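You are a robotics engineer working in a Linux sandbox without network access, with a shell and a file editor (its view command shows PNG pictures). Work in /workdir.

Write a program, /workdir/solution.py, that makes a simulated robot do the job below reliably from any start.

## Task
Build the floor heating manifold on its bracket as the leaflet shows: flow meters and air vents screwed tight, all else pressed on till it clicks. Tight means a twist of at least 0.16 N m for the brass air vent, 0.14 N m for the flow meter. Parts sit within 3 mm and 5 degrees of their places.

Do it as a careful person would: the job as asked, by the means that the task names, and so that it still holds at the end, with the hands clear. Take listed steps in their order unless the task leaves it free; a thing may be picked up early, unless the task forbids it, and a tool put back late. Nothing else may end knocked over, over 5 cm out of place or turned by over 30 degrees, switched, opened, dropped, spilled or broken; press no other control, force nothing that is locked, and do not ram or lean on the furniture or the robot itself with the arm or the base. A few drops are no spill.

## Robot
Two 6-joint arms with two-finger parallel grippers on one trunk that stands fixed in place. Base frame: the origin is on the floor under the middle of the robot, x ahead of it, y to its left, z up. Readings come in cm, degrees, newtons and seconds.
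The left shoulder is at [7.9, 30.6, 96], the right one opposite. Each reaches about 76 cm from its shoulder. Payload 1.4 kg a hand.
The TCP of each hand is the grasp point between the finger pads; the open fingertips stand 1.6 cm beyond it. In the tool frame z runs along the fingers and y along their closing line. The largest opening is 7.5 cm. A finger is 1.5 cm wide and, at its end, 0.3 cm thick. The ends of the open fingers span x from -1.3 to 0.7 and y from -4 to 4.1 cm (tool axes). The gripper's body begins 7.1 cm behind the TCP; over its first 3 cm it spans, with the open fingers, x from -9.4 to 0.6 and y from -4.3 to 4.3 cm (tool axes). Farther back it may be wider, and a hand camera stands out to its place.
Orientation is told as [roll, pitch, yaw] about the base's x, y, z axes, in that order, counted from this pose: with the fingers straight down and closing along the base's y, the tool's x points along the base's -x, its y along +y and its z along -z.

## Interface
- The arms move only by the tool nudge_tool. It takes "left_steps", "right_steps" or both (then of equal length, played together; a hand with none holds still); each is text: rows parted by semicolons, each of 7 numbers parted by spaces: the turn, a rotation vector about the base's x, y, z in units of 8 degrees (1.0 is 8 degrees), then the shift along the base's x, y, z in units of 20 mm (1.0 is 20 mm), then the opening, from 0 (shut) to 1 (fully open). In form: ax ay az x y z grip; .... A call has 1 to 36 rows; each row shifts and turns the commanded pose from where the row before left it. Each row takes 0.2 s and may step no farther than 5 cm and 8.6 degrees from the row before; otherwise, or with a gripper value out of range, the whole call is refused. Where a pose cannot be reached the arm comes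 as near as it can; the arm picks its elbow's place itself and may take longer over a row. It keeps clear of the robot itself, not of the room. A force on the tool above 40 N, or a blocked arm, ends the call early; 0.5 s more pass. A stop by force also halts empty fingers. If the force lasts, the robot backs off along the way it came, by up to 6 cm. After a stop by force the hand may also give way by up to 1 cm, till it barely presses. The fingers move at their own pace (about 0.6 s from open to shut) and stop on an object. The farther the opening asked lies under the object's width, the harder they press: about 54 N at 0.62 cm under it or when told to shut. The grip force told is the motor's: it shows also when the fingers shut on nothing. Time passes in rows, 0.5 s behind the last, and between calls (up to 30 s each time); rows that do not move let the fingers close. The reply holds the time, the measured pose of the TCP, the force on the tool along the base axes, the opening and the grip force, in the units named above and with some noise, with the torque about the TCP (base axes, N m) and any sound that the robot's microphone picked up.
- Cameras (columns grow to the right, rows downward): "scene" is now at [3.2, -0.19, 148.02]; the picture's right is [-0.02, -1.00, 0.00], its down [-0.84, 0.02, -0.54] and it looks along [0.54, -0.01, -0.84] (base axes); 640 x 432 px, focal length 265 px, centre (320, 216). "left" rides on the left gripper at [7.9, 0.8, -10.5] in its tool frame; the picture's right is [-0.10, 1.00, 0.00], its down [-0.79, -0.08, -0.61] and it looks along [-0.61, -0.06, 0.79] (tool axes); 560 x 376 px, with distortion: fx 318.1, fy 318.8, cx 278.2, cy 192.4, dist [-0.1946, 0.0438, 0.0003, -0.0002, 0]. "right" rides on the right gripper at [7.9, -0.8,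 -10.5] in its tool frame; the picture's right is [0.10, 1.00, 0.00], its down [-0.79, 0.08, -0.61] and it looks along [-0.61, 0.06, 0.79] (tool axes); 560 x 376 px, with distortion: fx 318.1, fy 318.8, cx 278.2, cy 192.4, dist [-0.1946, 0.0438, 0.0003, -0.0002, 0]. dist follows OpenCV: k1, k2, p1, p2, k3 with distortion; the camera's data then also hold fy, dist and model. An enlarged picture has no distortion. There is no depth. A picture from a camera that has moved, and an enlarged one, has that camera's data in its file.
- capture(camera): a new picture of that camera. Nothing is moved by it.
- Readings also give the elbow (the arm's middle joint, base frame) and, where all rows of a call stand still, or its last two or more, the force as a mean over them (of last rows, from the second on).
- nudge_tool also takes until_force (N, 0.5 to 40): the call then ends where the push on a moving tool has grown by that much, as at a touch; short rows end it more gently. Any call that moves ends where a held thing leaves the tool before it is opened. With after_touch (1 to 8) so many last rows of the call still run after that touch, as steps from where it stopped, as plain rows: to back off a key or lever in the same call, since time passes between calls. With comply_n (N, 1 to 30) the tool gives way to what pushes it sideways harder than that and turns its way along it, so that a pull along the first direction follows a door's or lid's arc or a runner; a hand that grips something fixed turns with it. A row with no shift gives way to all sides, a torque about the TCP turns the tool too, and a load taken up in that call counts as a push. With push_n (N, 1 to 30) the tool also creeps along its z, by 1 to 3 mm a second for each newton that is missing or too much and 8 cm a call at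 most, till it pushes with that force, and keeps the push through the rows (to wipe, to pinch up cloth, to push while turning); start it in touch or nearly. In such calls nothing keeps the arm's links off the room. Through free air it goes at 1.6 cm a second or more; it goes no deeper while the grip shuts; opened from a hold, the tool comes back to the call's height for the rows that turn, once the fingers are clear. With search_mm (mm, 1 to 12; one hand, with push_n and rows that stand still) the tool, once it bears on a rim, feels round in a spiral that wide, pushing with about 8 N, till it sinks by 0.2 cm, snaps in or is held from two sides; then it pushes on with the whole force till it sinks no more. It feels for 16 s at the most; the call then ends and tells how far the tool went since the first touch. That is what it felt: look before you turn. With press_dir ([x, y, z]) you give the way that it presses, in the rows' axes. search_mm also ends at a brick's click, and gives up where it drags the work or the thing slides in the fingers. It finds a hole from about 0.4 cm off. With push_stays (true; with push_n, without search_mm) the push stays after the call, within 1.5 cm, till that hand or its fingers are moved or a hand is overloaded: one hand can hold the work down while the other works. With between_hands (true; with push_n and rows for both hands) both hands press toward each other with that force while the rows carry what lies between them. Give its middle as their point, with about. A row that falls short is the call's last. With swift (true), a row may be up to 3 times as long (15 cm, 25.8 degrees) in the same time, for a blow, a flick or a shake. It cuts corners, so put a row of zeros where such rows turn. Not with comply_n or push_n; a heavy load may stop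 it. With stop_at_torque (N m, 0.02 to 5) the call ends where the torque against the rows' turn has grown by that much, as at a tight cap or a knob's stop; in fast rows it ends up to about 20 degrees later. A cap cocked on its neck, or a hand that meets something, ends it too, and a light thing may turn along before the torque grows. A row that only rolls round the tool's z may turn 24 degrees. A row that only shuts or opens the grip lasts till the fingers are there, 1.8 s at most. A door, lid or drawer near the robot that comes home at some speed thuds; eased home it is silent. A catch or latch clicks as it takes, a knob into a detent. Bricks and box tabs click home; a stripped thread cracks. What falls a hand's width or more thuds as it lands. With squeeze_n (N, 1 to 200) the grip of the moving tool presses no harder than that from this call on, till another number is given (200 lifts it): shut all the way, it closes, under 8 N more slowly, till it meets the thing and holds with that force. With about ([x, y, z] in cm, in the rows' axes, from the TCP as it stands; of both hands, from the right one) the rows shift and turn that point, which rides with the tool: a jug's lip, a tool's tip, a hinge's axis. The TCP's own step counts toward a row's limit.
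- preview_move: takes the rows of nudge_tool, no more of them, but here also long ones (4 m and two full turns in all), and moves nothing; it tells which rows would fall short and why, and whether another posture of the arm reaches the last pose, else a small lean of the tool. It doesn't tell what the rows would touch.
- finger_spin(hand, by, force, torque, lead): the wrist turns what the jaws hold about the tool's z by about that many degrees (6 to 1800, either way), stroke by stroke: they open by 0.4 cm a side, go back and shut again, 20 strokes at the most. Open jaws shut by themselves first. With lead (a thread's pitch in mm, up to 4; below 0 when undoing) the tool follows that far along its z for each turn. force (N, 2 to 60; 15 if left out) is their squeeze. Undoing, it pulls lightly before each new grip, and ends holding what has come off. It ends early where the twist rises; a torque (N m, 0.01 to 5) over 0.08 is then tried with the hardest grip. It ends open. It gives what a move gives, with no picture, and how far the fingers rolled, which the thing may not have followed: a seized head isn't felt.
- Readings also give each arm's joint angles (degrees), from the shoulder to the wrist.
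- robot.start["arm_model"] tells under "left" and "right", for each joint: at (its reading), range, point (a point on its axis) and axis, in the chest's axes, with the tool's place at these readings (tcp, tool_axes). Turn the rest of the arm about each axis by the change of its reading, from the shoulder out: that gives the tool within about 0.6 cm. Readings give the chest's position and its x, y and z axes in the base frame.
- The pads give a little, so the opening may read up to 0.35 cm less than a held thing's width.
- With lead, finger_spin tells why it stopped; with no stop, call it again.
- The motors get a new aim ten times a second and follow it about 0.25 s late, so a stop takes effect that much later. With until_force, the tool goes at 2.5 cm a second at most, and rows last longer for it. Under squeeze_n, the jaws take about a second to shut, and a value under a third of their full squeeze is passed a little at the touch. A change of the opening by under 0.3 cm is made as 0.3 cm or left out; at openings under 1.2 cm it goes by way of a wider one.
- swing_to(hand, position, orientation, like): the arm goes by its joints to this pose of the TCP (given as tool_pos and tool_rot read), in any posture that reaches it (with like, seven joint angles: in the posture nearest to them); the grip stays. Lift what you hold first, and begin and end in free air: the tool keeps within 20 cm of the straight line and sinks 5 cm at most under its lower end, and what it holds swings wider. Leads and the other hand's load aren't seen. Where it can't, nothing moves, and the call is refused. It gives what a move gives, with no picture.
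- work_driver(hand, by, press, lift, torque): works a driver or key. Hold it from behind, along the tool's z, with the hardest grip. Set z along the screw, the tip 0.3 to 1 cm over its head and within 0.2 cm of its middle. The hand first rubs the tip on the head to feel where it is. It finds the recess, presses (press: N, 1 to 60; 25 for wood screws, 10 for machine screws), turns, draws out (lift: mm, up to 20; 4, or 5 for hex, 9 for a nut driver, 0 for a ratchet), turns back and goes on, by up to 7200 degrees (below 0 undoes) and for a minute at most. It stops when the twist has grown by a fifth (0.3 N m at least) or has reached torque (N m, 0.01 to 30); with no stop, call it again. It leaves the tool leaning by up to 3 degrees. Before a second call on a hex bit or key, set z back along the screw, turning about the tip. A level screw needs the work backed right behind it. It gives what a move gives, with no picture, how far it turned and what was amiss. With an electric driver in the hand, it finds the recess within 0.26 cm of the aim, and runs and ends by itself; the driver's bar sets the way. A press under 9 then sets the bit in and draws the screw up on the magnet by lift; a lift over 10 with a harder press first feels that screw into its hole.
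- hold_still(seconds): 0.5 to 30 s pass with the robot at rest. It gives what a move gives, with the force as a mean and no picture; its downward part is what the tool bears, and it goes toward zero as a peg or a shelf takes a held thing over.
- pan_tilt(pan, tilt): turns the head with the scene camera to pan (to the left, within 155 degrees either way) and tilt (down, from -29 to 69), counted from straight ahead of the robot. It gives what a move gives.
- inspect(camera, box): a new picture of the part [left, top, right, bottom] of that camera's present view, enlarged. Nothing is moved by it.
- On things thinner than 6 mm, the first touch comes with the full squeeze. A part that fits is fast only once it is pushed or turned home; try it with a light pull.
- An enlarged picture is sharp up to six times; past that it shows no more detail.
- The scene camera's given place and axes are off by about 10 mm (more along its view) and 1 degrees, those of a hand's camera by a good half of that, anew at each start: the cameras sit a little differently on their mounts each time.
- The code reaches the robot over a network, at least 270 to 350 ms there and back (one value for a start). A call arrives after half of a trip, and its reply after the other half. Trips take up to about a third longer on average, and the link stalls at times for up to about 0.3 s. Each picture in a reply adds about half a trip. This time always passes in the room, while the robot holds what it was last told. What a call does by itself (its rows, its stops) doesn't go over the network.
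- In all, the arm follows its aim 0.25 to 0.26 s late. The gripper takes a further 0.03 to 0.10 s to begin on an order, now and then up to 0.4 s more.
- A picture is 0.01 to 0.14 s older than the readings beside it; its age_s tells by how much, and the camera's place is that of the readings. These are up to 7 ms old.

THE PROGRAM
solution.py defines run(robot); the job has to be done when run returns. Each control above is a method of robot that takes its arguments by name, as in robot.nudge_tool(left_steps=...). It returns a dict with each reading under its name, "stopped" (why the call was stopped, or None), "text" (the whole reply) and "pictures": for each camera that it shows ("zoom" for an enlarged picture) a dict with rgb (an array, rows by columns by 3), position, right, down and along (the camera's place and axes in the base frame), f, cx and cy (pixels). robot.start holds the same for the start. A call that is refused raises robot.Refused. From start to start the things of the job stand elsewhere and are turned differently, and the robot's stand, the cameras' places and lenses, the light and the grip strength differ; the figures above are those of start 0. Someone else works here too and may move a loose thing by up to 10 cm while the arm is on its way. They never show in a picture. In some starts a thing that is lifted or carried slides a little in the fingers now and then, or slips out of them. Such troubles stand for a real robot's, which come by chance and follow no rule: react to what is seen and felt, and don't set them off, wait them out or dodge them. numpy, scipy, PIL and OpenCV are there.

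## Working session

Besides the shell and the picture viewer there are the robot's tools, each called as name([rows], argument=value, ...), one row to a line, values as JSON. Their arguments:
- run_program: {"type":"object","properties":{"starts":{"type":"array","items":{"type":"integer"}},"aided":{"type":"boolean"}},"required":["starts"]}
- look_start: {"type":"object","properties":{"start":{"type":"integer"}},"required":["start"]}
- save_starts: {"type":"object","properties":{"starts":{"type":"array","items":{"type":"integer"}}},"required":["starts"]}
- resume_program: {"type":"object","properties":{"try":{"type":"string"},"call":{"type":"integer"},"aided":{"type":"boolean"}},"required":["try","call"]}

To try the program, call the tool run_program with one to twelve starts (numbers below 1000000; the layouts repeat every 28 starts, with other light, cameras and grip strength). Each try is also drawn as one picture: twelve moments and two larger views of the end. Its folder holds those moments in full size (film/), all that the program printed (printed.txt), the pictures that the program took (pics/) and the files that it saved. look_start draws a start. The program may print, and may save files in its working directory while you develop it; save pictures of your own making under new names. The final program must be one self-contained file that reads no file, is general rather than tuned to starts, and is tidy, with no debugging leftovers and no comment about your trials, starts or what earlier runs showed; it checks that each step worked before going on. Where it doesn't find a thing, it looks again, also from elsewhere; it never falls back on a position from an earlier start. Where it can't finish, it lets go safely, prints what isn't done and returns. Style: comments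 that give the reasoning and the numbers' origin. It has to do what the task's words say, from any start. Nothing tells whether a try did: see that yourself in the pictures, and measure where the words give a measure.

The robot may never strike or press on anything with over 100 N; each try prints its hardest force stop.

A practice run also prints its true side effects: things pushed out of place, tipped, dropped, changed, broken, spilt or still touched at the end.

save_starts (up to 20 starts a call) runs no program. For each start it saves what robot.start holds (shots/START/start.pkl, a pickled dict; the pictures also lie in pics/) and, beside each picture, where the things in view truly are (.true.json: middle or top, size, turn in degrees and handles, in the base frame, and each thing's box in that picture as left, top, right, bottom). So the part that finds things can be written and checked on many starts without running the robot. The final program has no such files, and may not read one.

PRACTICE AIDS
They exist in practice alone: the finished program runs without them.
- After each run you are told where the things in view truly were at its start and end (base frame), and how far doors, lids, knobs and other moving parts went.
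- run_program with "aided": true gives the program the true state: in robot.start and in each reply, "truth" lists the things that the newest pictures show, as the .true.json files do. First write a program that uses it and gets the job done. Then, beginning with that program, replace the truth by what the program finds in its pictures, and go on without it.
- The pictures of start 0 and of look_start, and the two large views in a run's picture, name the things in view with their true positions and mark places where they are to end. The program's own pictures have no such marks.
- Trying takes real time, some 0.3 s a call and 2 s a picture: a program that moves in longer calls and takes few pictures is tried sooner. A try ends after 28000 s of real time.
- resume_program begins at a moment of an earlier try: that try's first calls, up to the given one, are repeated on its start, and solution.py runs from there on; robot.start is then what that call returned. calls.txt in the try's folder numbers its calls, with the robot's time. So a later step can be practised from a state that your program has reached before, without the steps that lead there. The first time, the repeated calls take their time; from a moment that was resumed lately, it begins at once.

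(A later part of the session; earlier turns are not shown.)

```bash
cd /workdir && cat src/50_cell.py src/55_survey.py
```

```text
# ---------------------------------------------------------------- the robot at its table

TABLE_TOP = Thing('table', flat([55, 0, TABLE]))
PARKED = {'left': pose([28, 44, 100], attitude(30, 10)), 'right': pose([25, -48, 100], attitude(-40, 10))}


class Cell:
    """The arms and the known things: what the hands' cameras tell of them, and moves that keep clear."""

    def __init__(self, robot):
        self.robot, self.things = robot, []
        self.arms = {side: Arm(robot, side) for side in ('left', 'right')}

    def note(self, *words):
        pass

    def named(self, name, fixed=False):
        return [thing for thing in self.things if thing.name == name and thing.fixed == fixed]

    def obstacles(self, *but):
        return [TABLE_TOP] + [thing for thing in self.things if thing not in but]

    # ---- the hands' cameras

    def covers(self, arm, T, but, width=None):
        """All that may hide a thing from the camera of a hand at T."""
        to_camera = inv(T @ arm.mount)
        covers = [(finger_shape(width or arm.width()), inv(arm.mount), 0.1)]
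        if arm.held and arm.held is not but:
            covers.append((arm.held.shape, inv(arm.mount) @ arm.hold, 0.1))
        return covers + [(thing.shape, to_camera @ thing.pose, 0.0 if thing.fixed or thing.shape.slab else 0.1)
                         for thing in self.things if thing not in (but, arm.held)]

    def see_hand(self, arm, view, q, give=0.0):
        """The hand's true pose by the fixed things in its picture, and its covariance; None if they don't show.
        give is how far (cm) contact may have bent the arm."""
        T, sigma = arm.pose_at(q), np.hypot(1.5 * arm.doubt(q), give * np.array([1, 1, 1, 3, 3, 3]))
        sights = [Sight(view, thing.shape, lambda x, P=thing.pose: inv(nudged(T, x) @ arm.mount) @ P,
                        lambda x, thing=thing: self.covers(arm, nudged(T, x), thing))
                  for thing in self.things if thing.fixed and thing is not arm.held]
        fit = Fit(sights, sigma)
        self.note('  hand', fit.support, fit.count, fit.x)
        return (nudged(T, fit.x), fit.cov) if fit.support > 0.38 and fit.count > 60 else None

    def locate_hand(self, arm, view, q):
        """Learns the pose of a hand in free air."""
        seen = self.see_hand(arm, view, q)
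        if seen:
            arm.learn(q, seen[0], 4 * seen[1] + np.diag([0.02, 0.02, 0.02, 0.05, 0.05, 0.05]) ** 2)

    def fit_thing(self, arm, view, q, thing, P, play):
        """Fits a loose thing, up to play off pose P, together with the hand. Gives the fit and the thing's pose."""
        T, middle, free = arm.pose_at(q), thing.shape.middle(P), 0.01 if thing.level else min(play, 0.5)
        fit = Fit([Sight(view, thing.shape, lambda x: inv(nudged(T, x[:6]) @ arm.mount) @ nudged(P, x[6:], middle),
                         self.covers(arm, T, thing))],
                  np.r_[1.5 * arm.doubt(q), play, play, free, 10 * free, 10 * free, 3 * play if thing.shape.large() else 10 * free])
        return fit, nudged(P, fit.x[6:], middle)

    def locate_thing(self, arm, view, q, thing, play):
        """Learns where a loose thing is. It should be within play of its noted place, but may have been moved, and
        then some of its edges still fit there: so it is always sought farther off too. If its height is known, that
        tells the hand's."""
        if not thing.level:
            self.locate_hand(arm, view, q)
        fit, fitted = self.fit_thing(arm, view, q, thing, thing.pose, play)
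        for wider in (3 * play, 7 * play):
            rival = self.fit_thing(arm, view, q, thing, self.fit_thing(arm, view, q, thing, thing.pose, wider)[1], play)
            if rival[0].support > fit.support + 0.03:
                fit, fitted = rival
        self.note('  thing', thing.name, fit.support, fit.count, gap(fitted, thing.pose))
        if fit.support < 0.45 or fit.count < 20:
            raise Trouble('the %s is not where it was' % thing.name)
        T = nudged(arm.pose_at(q), fit.x[:6])
        if thing.level:
            arm.learn(q, T, 4 * fit.cov[:6, :6] + np.diag([0.05, 0.05, 0.03, 0.2, 0.2, 0.2]) ** 2)
        seen = arm.pose_at(q) @ inv(T) @ fitted
        thing.pose = pose(seen[:3, 3], fitted[:3, :3]) if thing.level else seen

    def check_hold(self, arm, view, q):
        """The fingers hide a part's flanks, so its pose in them is measured anew only where it has plainly slid."""
        hold = arm.hold
        sights = [Sight(view, arm.held.shape, lambda x: inv(arm.mount) @ nudged(hold, x, TOE),
                        self.covers(arm, arm.pose_at(q), arm.held))]
        stays = Fit(sights, [0.02, 0.02, 0.02, 0.2, 0.2, 0.2], search=False)
        slid = Fit(sights, [0.2, 0.05, 0.2, 1, 3, 1])
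        if max(stays.support, slid.support) < 0.45:
            slid = Fit(sights, [0.5, 0.05, 0.5, 2, 10, 2])
        moved = slid.support > max(stays.support + 0.05, 0.45)
        self.note('  held', stays.support, slid.support, 'SLID' if moved else '', slid.x)
        arm.hold = nudged(hold, slid.x if moved else stays.x * [0, 1, 0, 1, 0, 1], TOE)

    def calibrate_mount(self, arm):
        """The fingers show where the camera truly sits on the hand."""
        fit = Fit([Sight(arm.first_view, finger_shape(arm.width()), lambda x: nudged(inv(arm.mount), x))], [0.5] * 3 + [0.6] * 3)
        arm.mount = inv(nudged(inv(arm.mount), fit.x))
        self.note('mount', fit.support, fit.x)

    def calibrate(self, arm, bracket):
        """Three looks at the bracket in differing postures tell most of the arm's errors."""
        side = 1 if arm.side == 'left' else -1
        for x, y, z, azimuth, tilt in ((-8, 10, 17, 30, 35), (-3, 9, 16, 65, 52), (2, 2, 17, 5, 55)):
            self.travel(arm, bracket @ pose([x, side * y, z], attitude(-side * azimuth, tilt)))
            self.locate_hand(arm, *arm.look())

    # ---- moves that keep clear

    def clearance(self, arm, T, but=None):
        """How far the hand at T and what it holds stay from everything else."""
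        points = list(hand_points(arm, arm.opening if arm.held is None else arm.width()))
        if arm.held:
            points.append(carry(arm.hold, arm.held.shape.hull()))
        return room(carry(T, np.vstack(points)), self.obstacles(arm.held, but))

    def standoff(self, arm, T, but=None):
        """A pose some 5 cm from T with a clear way to it: back along the fingers, or as much steeper as is needed."""
        def free(share):
            way = share * UP - (1 - share) * T[:3, 2]
            poses = [pose(length * unit(way)) @ T for length in (2.5, 4, 5.5)]
            return min(ease(arm, poses[-1]) / 2, 1.2, *(self.clearance(arm, P, but) for P in poses)), poses[-1]

        return max(map(free, (0, 0.25, 0.5, 0.75)), key=lambda option: option[0])[1]

    def raised(self, arm, T, height):
        """T at this height at least, drawn back toward the shoulder as far as reach demands."""
        back = unit(np.r_[arm.chain.points[0, :2] - T[:2, 3], 0])
        for pull in range(12):
            higher = pose(pull * back + max(height - T[2, 3], 0) * UP) @ T
            if ease(arm, higher) > 3:
                return higher
        return T

    def route(self, arm, goal):
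        """Joint angles for rows to the goal that rise on the way as far as is needed to pass 2 cm clear of everything."""
        start, end = arm.pose_at(arm.goal), arm.within_reach(goal)
        margin = min(2.0, self.clearance(arm, start) - 0.1, self.clearance(arm, goal) - 0.1)
        for height in min(start[2, 3], goal[2, 3]) + np.array([0, 1.5, 3, 4.5, 6, 8, 10, 13, 16, 20]):
            stops = [arm.goal] + [arm.within_reach(self.raised(arm, T, height)) for T in (start, goal) if T[2, 3] < height] + [end]
            legs = list(zip(stops, stops[1:]))
            if all(self.clearance(arm, arm.pose_at(q)) > margin for a, b in legs for q in arm.swing(a, b, 1.5)):
                break
        return [q for a, b in legs for q in arm.swing(a, b, 2.5 if arm.held else 4.0)]

    def travel(self, arm, goal, rest=3):
        arm.move(self.route(arm, goal), rest)

    def park(self, arm):
        if norm(gap(arm.pose_at(arm.goal), PARKED[arm.side])[:3]) > 5:
            self.travel(arm, PARKED[arm.side], rest=0)

    def make_way_for(self, arm):
        for other in self.arms.values():
            if other is not arm:
                self.park(other)


# ---------------------------------------------------------------- finding what is on the table

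# For each kind of thing, their number, and how high its origin stands above the table as delivered: on the bars'
# rest, or sunk in the drilled block. The plainest to see come first.
KIT = {'blue bar': (1, RIBS), 'red bar': (1, RIBS), 'block': (1, 0), 'blue thermometer': (1, 0.2), 'red thermometer': (1, 0.2),
       'valve head': (3, 0), 'air vent': (2, 1.4), 'collar': (3, 0), 'flow meter': (3, 1.4)}
SURE, LIKELY, FAINT = 0.5, 0.38, 0.2            # merits: things in plain view have 0.5 to 0.9, chance fits up to 0.45
ZONES = ((52, 24, TABLE), (52, -5, TABLE), (52, -34, TABLE))    # the middles of three pictures that cover the table


class Surveyor(Cell):
    """Finds things with the head's camera, and makes sure of the doubtful ones with a hand's."""

    def head_shot(self, point, width):
        """An enlarged picture round a point, about so many cm wide there."""
        box = self.scene.box_round(carry(inv(self.head), point), width)
        return Shot(View(self.robot.inspect(camera='scene', box=box)['pictures']['zoom']), self.head, self.cast)

    def find_bracket(self):
        """The bracket on the level table is the datum: the head camera's pose is corrected to agree with it."""
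        shape = SHAPES['bracket']
        rests = [centred(shape, rot([0, 0, yaw]), (TABLE + shape.heart()[2]) * UP) for yaw in range(-40, 41, 4)]
        for pan, y in ((-5, 0), (-5, 25), (-5, -25), (15, 30), (-25, -30)):
            self.robot.pan_tilt(pan=pan, tilt=55)
            self.scene = View(self.robot.capture(camera='scene')['pictures']['scene'])
            self.head, self.cast = self.scene.read, self.scene.rgb.reshape(-1, 3).mean(0)      # a room is grey on the whole
            shot = self.head_shot([55, y, TABLE], 62)
            found = shot.best(shape, shot.sweep(shape, rests), 3, [0.6, 0.6, 0.6, 0.5, 0.5, 3])
            self.note('bracket', [f[0] for f in found])
            if found and found[0][0] > LIKELY:
                break
        else:
            raise Trouble('the bracket is not in sight')
        _, seen = self.head_shot(shape.middle(found[0][1]), 40).judge(shape, found[0][1], [1, 1, 1, 0.7, 0.7, 1])
        bracket = Thing('bracket', flat([*seen[:2, 3], TABLE], yaw_of(seen)))
        bracket.fixed = True
        self.head = bracket.pose @ inv(seen) @ self.head
        self.things, self.first_shots = [bracket], None
        return bracket.pose

    def occupant(self, name, seat, heights):
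        """The part that stands in this seat at one of these heights, or None."""
        shape = SHAPES[name]
        shot = self.head_shot(shape.middle(seat), 44 if shape.large() else 22)
        shot.explain([thing for thing in self.things if thing.fixed], masked=False)
        merit, T = max((shot.judge(shape, lifted(seat, height), [0.15, 0.15, 0.3, 3, 3, 1]) for height in heights),
                       key=lambda found: found[0])
        self.note('occupant', name, merit, gap(T, seat))
        return Thing(name, T) if merit > LIKELY else None

    def missing(self, name):
        return KIT[name][0] - sum(thing.name == name for thing in self.things)

    def candidates(self, shots, name, rests, sigma):
        """Where things of this kind may be that are not known yet, as (merit, name, pose, shot), the best first."""
        shape, count = SHAPES[name], 2 * self.missing(name) + 4
        found = [(merit, name, T, shot) for shot in shots
                 for merit, T in shot.explain(self.things).best(shape, shot.sweep(shape, rests), count, sigma)]
        return sorted(found, key=lambda candidate: -candidate[0])

    def vacant(self, thing):
        """Whether no known thing is where this one seems to be. Parts may stand in the slabs or seem to."""
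        others = [other for other in self.things if thing.shape.slab or not other.shape.slab]
        points = carry(thing.pose, thing.shape.hull() / 2) if thing.shape.slab else thing.middle()[None]
        return room(points, others) > 0.3

    def find_upright(self, shots, name, level):
        """Adds the things of a kind that plainly stand as they were delivered."""
        shape = SHAPES[name]
        yaws = range(-45, 46, 3) if shape.slab else range(30, 151, 3) if shape.large() else [0]
        rests = [centred(shape, rot([0, 0, yaw]), (TABLE + KIT[name][1] + shape.heart()[2]) * UP) for yaw in yaws]
        for merit, _, T, _ in self.candidates(shots, name, rests, [0.3, 0.3, 0.05, 0.3, 0.3, 2]):
            thing = Thing(name, flat([*T[:2, 3], TABLE + KIT[name][1]], yaw_of(T)), level)
            if merit > (SURE if shape.large() else LIKELY) and self.missing(name) and self.vacant(thing):
                self.things.append(thing)
                self.note('found', name, merit, T[:2, 3], yaw_of(T))

    def go_to_see(self, thing):
        """Takes a hand to where its camera sees the most of a thing. Gives that arm, or None if there is no such place."""
        views = []
        for arm, turn, tilt, distance in product(self.arms.values(), range(-50, 51, 25), (5, 20, 35), (10, 14, 19)):
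            ahead = thing.middle() - arm.chain.points[0]
            R = attitude(np.degrees(np.arctan2(ahead[1], ahead[0])) + turn, tilt)
            T = pose(thing.middle() - distance * R @ arm.mount[:3, 2], R)
            if ease(arm, T) > 5 and room(carry(T, np.vstack(hand_points(arm, OPENING))), self.obstacles()) > 2.5:
                covers = self.covers(arm, T, thing, OPENING)
                seen = Trace(arm.first_view, thing.shape, inv(T @ arm.mount) @ thing.pose, covers).votes.sum()
                views.append((seen * (1 - 0.002 * abs(turn)), arm, T))
        _, arm, T = max(views, key=lambda view: view[0], default=(0, None, None))
        if arm:
            self.make_way_for(arm)
            arm.opening = OPENING
            self.travel(arm, T)
        return arm

    def hand_shot(self, thing):
        """A shot of a thing from close by, with the camera's colours matched to the head's on the bare table."""
        arm = self.go_to_see(thing)
        if arm is None:
            return None
        view, q = arm.look()
        self.locate_hand(arm, view, q)
        camera = arm.pose_at(q) @ arm.mount
        shot = Shot(view, camera, self.cast, [Thing('fingers', arm.pose_at(q), shape=finger_shape(arm.width()))])
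        table = shot.explain(self.things).colour_at(self.bare)
        if table is not None:
            shot.colours = colour_maps(view, self.cast * table / self.green)
        return shot

    def examine(self, far, name, T):
        """One picture tells neither how far off a part is nor which way it points: a hand's adds that, or refutes it."""
        shape = SHAPES[name]
        near = self.hand_shot(Thing(name, T))
        if near is None:
            return
        heart, ticks = carry(T, shape.heart()), np.arange(-3, 4) * 0.3
        sideways = lattice(ticks, ticks)
        along = np.arange(-4, 4.1, 0.35)[:, None] * unit(heart - far.camera[:3, 3])
        along = (lattice(ticks[1:-1], ticks[1:-1])[:, None] + along).reshape(-1, 3)
        guesses = []
        for R in attitudes(shape):
            for first, P in far.guesses(shape, [centred(shape, R, heart)], sideways):
                guesses += [(first * second, Q) for second, Q in near.guesses(shape, [P], along)]
        found = [(merit * far.judge(shape, P, [0.3, 0.3, 0, 1, 1, 1])[0], merit, P)
                 for merit, P in near.best(shape, guesses, 8, [0.3, 0.3, 0.6, 6, 6, 6], alike=6)]
        both, merit, T = max(found, key=lambda fit: fit[0], default=(0, 0, T))
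        self.note('examined', name, both, merit, shape.middle(T), lean_of(T), [(round(f[0], 2), round(lean_of(f[2]))) for f in found])
        thing = Thing(name, T if shape.large() else spun(T))
        if merit > LIKELY - 0.05 and self.vacant(thing):
            # It must rest on something: what is left of a gap or an overlap is the cameras' error.
            over = room(carry(T, shape.hull()), [other for other in self.obstacles() if other.shape.slab])
            thing.pose = lifted(thing.pose, -over * (abs(over) < 0.6))
            self.things.append(thing)

    def search(self, shots):
        """Looks for the missing parts in these shots, however they lie, and examines the likeliest places."""
        found, tried = [], []
        for name in filter(self.missing, KIT):
            shape = SHAPES[name]
            rests = [centred(shape, R, (TABLE + (5 if shape.large() else 2.5)) * UP) for R in attitudes(shape)]
            found += [] if shape.slab else self.candidates(shots, name, rests, [0.3, 0.3, 0.3, 6, 6, 6])
        for _, name, T, shot in sorted(found, key=lambda candidate: -candidate[0]):
            places = [place for kind, place in tried if kind == name]
            if self.missing(name) and len(places) < 3 + self.missing(name) and all(
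                    norm(SHAPES[name].middle(T) - place) > 2.5 for place in places):
                merit, T = shot.explain(self.things).judge(SHAPES[name], T, [0.1, 0.1, 0, 1, 1, 1])
                self.note('candidate', name, merit, SHAPES[name].middle(T), lean_of(T))
                if merit > SURE and SHAPES[name].large():       # its length tells how far off it is
                    self.things.append(Thing(name, T))
                elif merit > FAINT:
                    tried.append((name, SHAPES[name].middle(T)))
                    self.examine(shot, name, T)

    def survey(self, wanted=None):
        """Drops the loose things that are no longer seen where they were, and finds all that are missing. If that
        leaves no part of the wanted kind, the hands look over the table too."""
        for arm in self.arms.values():
            self.park(arm)
        shots, first = [self.head_shot(zone, 58) for zone in ZONES], self.first_shots is None
        for thing in [thing for thing in self.things if thing.name in KIT and not (thing.fixed or thing.caught)]:
            shot = max(shots, key=lambda shot: shot.margin(thing.middle()))
            shot.explain([other for other in self.things if other is not thing], masked=False)
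            merit, T = shot.judge(thing.shape, thing.pose, [0.25, 0.25, 0, 1, 1, 1])
            if merit < (SURE if thing.shape.large() else LIKELY):
                self.things.remove(thing)
                self.note('gone', thing.name, merit, thing.pose[:2, 3])
            elif thing.level:
                thing.pose = flat([*T[:2, 3], thing.pose[2, 3]], yaw_of(T))
        for name in filter(self.missing, KIT):
            if first or SHAPES[name].large():
                self.find_upright(shots, name, level=first or SHAPES[name].slab)
        bars = self.named('blue bar') + self.named('red bar')
        if first and len(bars) == 2:            # their rest lies under them, for the most part hidden
            self.things.append(Thing('rest', flat([*(bars[0].pose + bars[1].pose)[:2, 3] / 2, TABLE], yaw_of(bars[0].pose))))
        spots = lattice(*map(np.arange, *REACH)) + TABLE * UP
        bare = np.max([shot.explain(self.things).bare(spots) for shot in shots], axis=0) > 0.5
        self.bare, self.leeway = spots[bare], cKDTree(spots[~bare]).query(spots[bare])[0]
        self.green = shots[1].colour_at(self.bare)
        for shot, earlier in zip(shots, self.first_shots or ()):
            shot.discount(earlier)
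        self.search(shots)
        self.first_shots = self.first_shots or [shot.explain(self.things) for shot in shots]
        for zone in ZONES:
            if wanted and not self.named(wanted):
                self.search(list(filter(None, [self.hand_shot(Thing(wanted, pose(zone) @ pose([5, 0, 3])))])))
```

```bash
cd /workdir && cat src/60_fitter.py
```

```text
# ---------------------------------------------------------------- taking a part and bringing it to its place

# Heights of a part's foot over its seat: from clear up it is free of everything, at rim it stands if it misses its
# hole, below throat it is surely in, and at loose it lies before it is pressed or screwed home. Then its weight in N.
Fitting = namedtuple('Fitting', 'clear rim throat loose weight', defaults=[0.0])
FITTINGS = {
    'blue bar': Fitting(2.2, 2.2, 1.55, 0.2, 5.5),
    'red bar': Fitting(2.2, 2.2, 1.55, 0.2, 5.5),
    'flow meter': Fitting(0.8, 0.8, 0.63, 0.53),
    'air vent': Fitting(0.8, 0.8, 0.63, 0.53),
    'collar': Fitting(5.2, 3.8, 3.25, 0.0),
    'valve head': Fitting(1.15, 1.15, 0.75, 0.3),
    'blue thermometer': Fitting(2.0, 2.0, 1.55, 0.4),
    'red thermometer': Fitting(2.0, 2.0, 1.55, 0.4),
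}
# The grips to turn the threaded parts by: deep enough for the pads not to roll off when they slip.
THREADED = {'flow meter': [Grip(1.0, 0.55, 2.54, 28)], 'air vent': [Grip(2.1, 0.8, 3.24, 27), Grip(3.0, 0.8, 3.24, 27)]}
THREAD = 1080                                   # degrees from loose to home
TIGHT = 0.22                                    # N m: a good third more than is asked for the vents
WRIST_TORQUE = 4.0                              # N m; much more, and the wrist lags so far that it counts as blocked

Plan = namedtuple('Plan', 'merit arm thing grip tilt take_azimuth set_azimuth end_azimuth')
Stroke = namedtuple('Stroke', 'merit arm grip tilt first last')


def sweep_from(comfort, start):
    """The azimuth up to which the hand can turn clockwise from AZIMUTHS[start], by 120 degrees at most."""
    end = start
    while end > max(0, start - 16) and comfort[end - 1] > 0.2:
        end -= 1
    return AZIMUTHS[end]


def regripped(place, plan):
    """The place, spun about the part's axis by as much as the plan turns the part."""
    return place @ flat([0, 0, 0], plan.set_azimuth - plan.take_azimuth)


class Fitter(Surveyor):
    """The skills that the job is made of."""

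    def settings(self, arm, grip, things, seat):
        """The tilts at which this arm can set one of these like things into the seat, and their rows of comforts."""
        name = things[0].name
        sets = comforts(arm, seat, grip, FITTINGS[name].clear + 1.0, self.obstacles(*things) + [Thing(name, seat)]
                        + [thing for thing in things if not thing.stands_in(seat)])
        return TILTS[sets.any(1)], sets[sets.any(1)]

    def plans(self, arm, grip, things, seat):
        """The ways for this arm to bring one of these like things to the seat with this grip."""
        tilts, sets = self.settings(arm, grip, things, seat)
        for thing in sorted(things, key=lambda thing: norm(thing.pose[:3, 3] - arm.chain.points[0])) if len(tilts) else ():
            takes, puts = comforts(arm, thing.pose, grip, 2.5, self.obstacles(), tilts), sets
            one_heading = thing.shape.large() or thing.stands_in(seat)
            if one_heading:
                takes = puts = np.minimum(takes, sets)
            # Among equals, take the middle of what is possible; to start a thread, leave room to turn.
            takes, puts = (c + 0.2 * cv2.GaussianBlur(c, (0, 0), 1.5) * (c > 0) for c in (takes, puts))
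            plans = []
            for tilt, take, put, comfort in zip(tilts, takes, puts, sets):
                ends = np.array([sweep_from(comfort, k) for k in range(len(AZIMUTHS))])
                put = put * (0.4 + 0.6 * np.minimum((AZIMUTHS - ends) / 75, 1) if thing.name in THREADED else 1)
                if take.any() and put.any():
                    plans.append(Plan(min(take.max(), put.max()) - 0.004 * abs(tilt - 40), arm, thing, grip, tilt,
                                      AZIMUTHS[(put if one_heading else take).argmax()], AZIMUTHS[put.argmax()],
                                      ends[put.argmax()]))
            yield from sorted(plans, key=lambda plan: -plan.merit)[:1]

    def plan(self, things, seat):
        """The first way that is comfortable, or else the best one; None if there is none."""
        best = None
        for arm in sorted(self.arms.values(), key=lambda arm: norm(things[0].pose[:3, 3] - arm.chain.points[0])):
            for plan in (plan for grip in GRIPS[things[0].name] for plan in self.plans(arm, grip, things, seat)):
                if plan.merit > 0.8:
                    return plan
                if not best or plan.merit > best.merit:
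                    best = plan
        return best

    def settle(self, arm, goal, point, within=0.15):
        """Goes straight to the goal; each move scatters by a millimetre, so it tries till this point is near enough."""
        for _ in range(4):
            arm.move(arm.straight(goal, 0.8))
            miss = carry(arm.here(), point) - carry(goal, point)
            if max(norm(miss[:2]), abs(miss[2])) < within:
                break

    def grasp(self, arm, thing, grip):
        arm.hand(0, grip.squeeze)
        self.note('  width', arm.width())
        if not -0.5 < arm.width() - grip.width < 0.25:
            raise Trouble('the fingers shut to %.1f cm on the %s' % (arm.width(), thing.name))

    def take(self, plan):
        """Closes in on a part in three steps, with a look at each, and grips it."""
        self.note('plan', plan.merit, plan.arm.side, plan.thing.name, plan.thing.pose[:2, 3], lean_of(plan.thing.pose), plan.grip[:3], *plan[4:])
        arm, thing, grip = plan.arm, plan.thing, plan.grip

        def at():
            return grip_pose(thing.pose, grip, plan.take_azimuth, plan.tilt)

        self.make_way_for(arm)
        arm.opening, arm.squeeze = opening_for(grip.width), 200
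        self.travel(arm, self.standoff(arm, at(), thing))
        self.locate_thing(arm, *arm.look(), thing, 0.4)
        arm.move(arm.straight(lifted(at(), 1.0), 1.5), rest=3)
        self.locate_thing(arm, *arm.look(), thing, 0.2)
        for _ in range(3):
            self.settle(arm, at(), TOE)
            view, q = arm.look(thing)
            self.locate_thing(arm, view, q, thing, 0.2)
            miss = carry(arm.pose_at(q), TOE) - carry(at(), TOE)
            if norm(miss[:2]) < 0.25 and abs(miss[2]) < 0.17:
                break
        hold = inv(arm.pose_at(q)) @ thing.pose
        self.grasp(arm, thing, grip)
        hold[1, 3] -= carry(hold @ grip.frame, grip.height * UP)[1]         # the fingers have centred it
        arm.held, arm.hold, thing.level = thing, hold, False

    def lift(self, arm):
        arm.load, arm.held.aloft = FITTINGS[arm.held.name].weight, True
        arm.move(arm.toward(lifted(arm.here(), 2.5), 1.0), rest=0)

    def align(self, arm, seat, height):
        """Brings the held part over its seat, and looks till both the part and the hand are where they should be."""
        for _ in range(4):
            self.settle(arm, lifted(seat, height) @ inv(arm.hold), arm.hold[:3, 3])
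            view, q = arm.look()
            self.check_hold(arm, view, q)
            self.locate_hand(arm, view, q)
            off = gap(arm.here() @ arm.hold, lifted(seat, height))
            self.note('  off', off)
            if norm(off[:2]) < 0.15 and abs(off[2]) < 0.3 and norm(off[3:5]) < 1.2:
                break

    def lower(self, arm, seat, height):
        arm.follow(arm.straight(lifted(seat, height) @ inv(arm.hold), 0.4))

    def gauge(self, arm, seat):
        """How far the held part is off its seat, while it touches there."""
        view, q = arm.look()
        self.check_hold(arm, view, q)
        seen = self.see_hand(arm, view, q, give=0.2)
        off = gap((seen[0] if seen else arm.here()) @ arm.hold, seat)
        self.note('  gauge', off, 'by joints', gap(arm.here() @ arm.hold, seat)[:3], arm.force())
        return off

    def felt(self, arm, seat):
        """The seat moved sideways to where the joints feel the part in its hole: aimed there, nothing jams."""
        return pose(np.r_[gap(arm.here() @ arm.hold, seat)[:2], 0]) @ seat

    def sink(self, arm, seat, aim):
        """Lowers the held part into its hole, aiming so far beside it. If it bears on the rim, it is led round a
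        spiral. Gives the seat as felt, or None if it did not go in."""
        fitting = FITTINGS[arm.held.name]
        aimed = pose(aim) @ lifted(seat, fitting.throat - 0.1)
        self.lower(arm, aimed, 0)
        for radii in ([], 0.1 + 0.017 * np.arange(30)):
            spots = [rot([0, 0, 36 * k]) @ [radius, 0, 0] for k, radius in enumerate(radii)] + [np.zeros(3)]
            arm.follow([arm.within_reach(pose(spot) @ aimed @ inv(arm.hold)) for spot in spots], push=(0, 0, -2))
            off = self.gauge(arm, seat)
            if off[2] < fitting.throat and norm(off[:2]) < 0.45:
                for height in (fitting.loose + 0.6, fitting.loose - 0.1)[fitting.throat < fitting.loose + 0.8:]:
                    self.lower(arm, self.felt(arm, seat), height)
                return self.felt(arm, seat)

    def enter(self, arm, seat):
        """Brings the held part into its hole from above. The camera is least sure of its distance, so after a miss
        the part is lifted and aimed a little nearer or farther."""
        for shift in (0, -0.15, 0.15, -0.3, 0.3, 0):
            aim = shift * unit(arm.pose_at(arm.goal)[:3, 2] * [1, 1, 0])
            self.align(arm, pose(aim) @ seat, FITTINGS[arm.held.name].rim + 0.45)
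            felt = self.sink(arm, seat, aim)
            if felt is not None:
                return felt
        raise Trouble('the %s does not go in' % arm.held.name)

    def holds(self, arm, seat, height):
        """Whether the part stays down when the hand rises by 7 mm, which pulls with about 5 N."""
        self.lower(arm, seat, height + 0.7)
        stays = self.gauge(arm, seat)[2] < height + 0.25
        if stays:
            self.lower(arm, seat, height)
        return stays

    def start_thread(self, arm, seat, felt, angle):
        """Turns the part that lies in its hole while pushing lightly, till its thread has caught."""
        loose = FITTINGS[arm.held.name].loose
        for _ in range(3):
            turned = [felt @ flat([0, 0, loose - 0.1], a) for a in np.arange(0, angle - 1, -7.5)]
            arm.follow([arm.within_reach(T @ inv(arm.hold)) for T in turned], push=(0, 0, -4))
            if self.holds(arm, felt @ flat([0, 0, 0], angle), loose):
                arm.held.caught = True
                return
            arm.move([arm.within_reach(lifted(T, 0.9) @ inv(arm.hold)) for T in turned[::-1]])
            felt = self.enter(arm, seat)
        raise Trouble('the thread of the %s does not catch' % arm.held.name)

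    def push_for(self, arm, down):
        """A push with this downward part, leant along the fingers as far as the weak wrist needs."""
        lever = arm.chain.forward(arm.goal)[:3, 2] * 0.21       # from the wrist's pitch joint to the fingertips, m
        ahead = max(0.0, (down * norm(lever[:2]) - WRIST_TORQUE) / -lever[2])
        return np.r_[ahead * unit(lever[:2]), -down]

    def press(self, arm, seat):
        """Pushes the held part harder and harder till it clicks, but stays under the robot's force stop of 40 N.
        It is wriggled meanwhile, so that neither it nor the joints stick."""
        arm.load, home = 0.0, lifted(seat, FITTINGS[arm.held.name].loose - 0.1)
        twist = 0 if arm.held.shape.large() else 3.5
        wriggle = [arm.within_reach(nudged(home, np.r_[0, 0, 0, turn]) @ inv(arm.hold)) for turn in
                   ((1, 0, twist), (0, 1, 0), (-1, 0, -twist), (0, -1, 0), (0, 0, 0))]
        for force in range(0, 50, 5):
            arm.follow(wriggle if force > 5 else wriggle[-1:], push=self.push_for(arm, force), rest=1)
            self.note('  push', force, gap(arm.here() @ arm.hold, seat)[:3], arm.force(), arm.heard)
            if arm.clicked() or norm(arm.force()) > 32:
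                break
        arm.follow(wriggle[-1:])
        if not (arm.clicked() or self.holds(arm, seat, 0.0)):
            self.lower(arm, home, 0)
            raise Trouble('the %s does not click' % arm.held.name)
        arm.held.caught = True

    def release(self, arm, opening):
        thing, arm.held, arm.load = arm.held, None, 0.0
        arm.hand(opening)
        arm.move(arm.toward(lifted(arm.pose_at(arm.goal), 0.8), 1.0), rest=0)
        arm.move(arm.toward(self.standoff(arm, arm.pose_at(arm.goal), thing)), rest=3)

    def put(self, arm, T):
        """Sets the held part down at pose T, where it need not enter anything, and lets go."""
        thing = arm.held
        self.lift(arm)
        self.travel(arm, lifted(T, 2.5) @ inv(arm.hold))
        self.align(arm, T, 1.2)
        self.lower(arm, T, -0.1)
        thing.pose, thing.aloft = T if thing.shape.large() else spun(T), False
        self.release(arm, opening_for(arm.width()))
        self.locate_thing(arm, *arm.look(), thing, 0.6)

    def in_place(self, arm, thing):
        """Whether this hand's camera sees a thing at the bracket at its noted pose."""
        view, q = arm.look()
        self.locate_hand(arm, view, q)
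        T = arm.pose_at(q)
        _, fit = refit(view, T @ arm.mount, thing.shape, thing.pose, [0.1, 0.1, 0.3, 0.5, 0.5, 0], self.covers(arm, T, thing))
        self.note('  inspect', thing.name, fit.support, fit.count, fit.x)
        return fit.support > 0.4 and norm(fit.x[:3]) < 0.4

    def inspect(self, arm, thing):
        """Makes sure of a mounted part: from where the hand has let go of it, or else from elsewhere."""
        if not (arm and self.in_place(arm, thing)):
            arm = self.go_to_see(thing)
            if not (arm and self.in_place(arm, thing)):
                thing.caught = False
                raise Trouble('the %s is not in its place' % thing.name)

    # ---- threads: the wrist cannot roll about an upright axis this far out, so the whole hand swings round the part

    def arc(self, arm, foot, grip, tilt, first, last):
        return [arm.within_reach(grip_pose(foot, grip, azimuth, tilt))
                for azimuth in np.linspace(first, last, int(abs(last - first) / 8) + 2)[1:]]

    def best_stroke(self, thing, foot, handy):
        """The grip that allows the widest swing; the arm that is already there counts a little more."""
        strokes = []
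        for arm, grip in product(self.arms.values(), THREADED[thing.name]):
            for tilt, comfort in zip(TILTS, comforts(arm, foot, grip, 0.8, self.obstacles(), looking=False)):
                for k in np.flatnonzero(comfort > 0.2):
                    last = sweep_from(comfort, k)
                    least = comfort[(AZIMUTHS >= last) & (AZIMUTHS <= AZIMUTHS[k])].min()
                    merit = (AZIMUTHS[k] - last) * (1 + least) * (1.2 if arm is handy else 1) - 0.3 * abs(tilt - 45)
                    strokes.append(Stroke(merit, arm, grip, tilt, AZIMUTHS[k], last))
        stroke = max(strokes, key=lambda stroke: stroke.merit, default=None)
        if not stroke or stroke.first - stroke.last < 20:
            raise Trouble('no hand can turn the %s' % thing.name)
        return stroke

    def turn(self, thing, foot, stroke, last, **options):
        """Grips a part, swings round it to the azimuth last and lets go. Gives the azimuth reached, and whether
        the twist stopped the swing."""
        _, arm, grip, tilt, first, _ = stroke
        self.settle(arm, grip_pose(foot, grip, first, tilt), TOE, 0.25)
        self.grasp(arm, thing, grip)
        stopped = False
        try:
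            arm.follow(self.arc(arm, foot, grip, tilt, first, last), **options)
        except Trouble as trouble:
            if 'torque' not in str(trouble):
                raise
            stopped = True
        reached = np.degrees(np.arctan2(*(inv(foot) @ arm.here())[1::-1, 2]))
        self.note('  turned', first - reached, stopped, arm.twist(foot[:3, 3]), arm.width())
        arm.hand(opening_for(grip.width))
        return reached, stopped

    def screw(self, thing, seat, handy):
        """Turns a started thread home, till two strokes running are stopped by the twist. Gives the arm that did it."""
        foot = lifted(seat, FITTINGS[thing.name].loose / 2)
        _, arm, grip, tilt, first, last = stroke = self.best_stroke(thing, foot, handy)
        self.note('  stroke', arm.side, grip[0], tilt, first, last)
        self.make_way_for(arm)
        arm.opening = opening_for(grip.width)
        middle = (first + last) / 2
        self.travel(arm, self.standoff(arm, grip_pose(foot, grip, middle, tilt), thing))
        self.locate_hand(arm, *arm.look())
        arm.move(arm.straight(grip_pose(lifted(foot, 0.8), grip, middle, tilt), 1.5))
        self.locate_hand(arm, *arm.look())
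        arm.move(self.arc(arm, lifted(foot, 0.8), grip, tilt, middle, first))
        self.locate_hand(arm, *arm.look())
        turned, stops = 0, 0
        while stops < 2:
            if turned > 1.5 * THREAD:
                raise Trouble('the %s does not get tight' % thing.name)
            reached, stopped = self.turn(thing, foot, stroke, last, stop_at_torque=TIGHT)
            turned, stops = turned + max(first - reached, 20), stops + 1 if stopped else 0
            arm.move(self.arc(arm, foot, grip, tilt, reached, first), rest=0)
        # A stop lets the hand recoil, which may ease the thread. So the last stroke is a plain one: its squeeze
        # lets the pads slip at about 0.35 N m, twice what is asked and still gentle.
        reached, _ = self.turn(thing, foot, stroke, max(last, first - 35))
        arm.move(self.arc(arm, foot, grip, tilt, reached, middle), rest=0)
        self.release(arm, opening_for(grip.width))
        return arm
```

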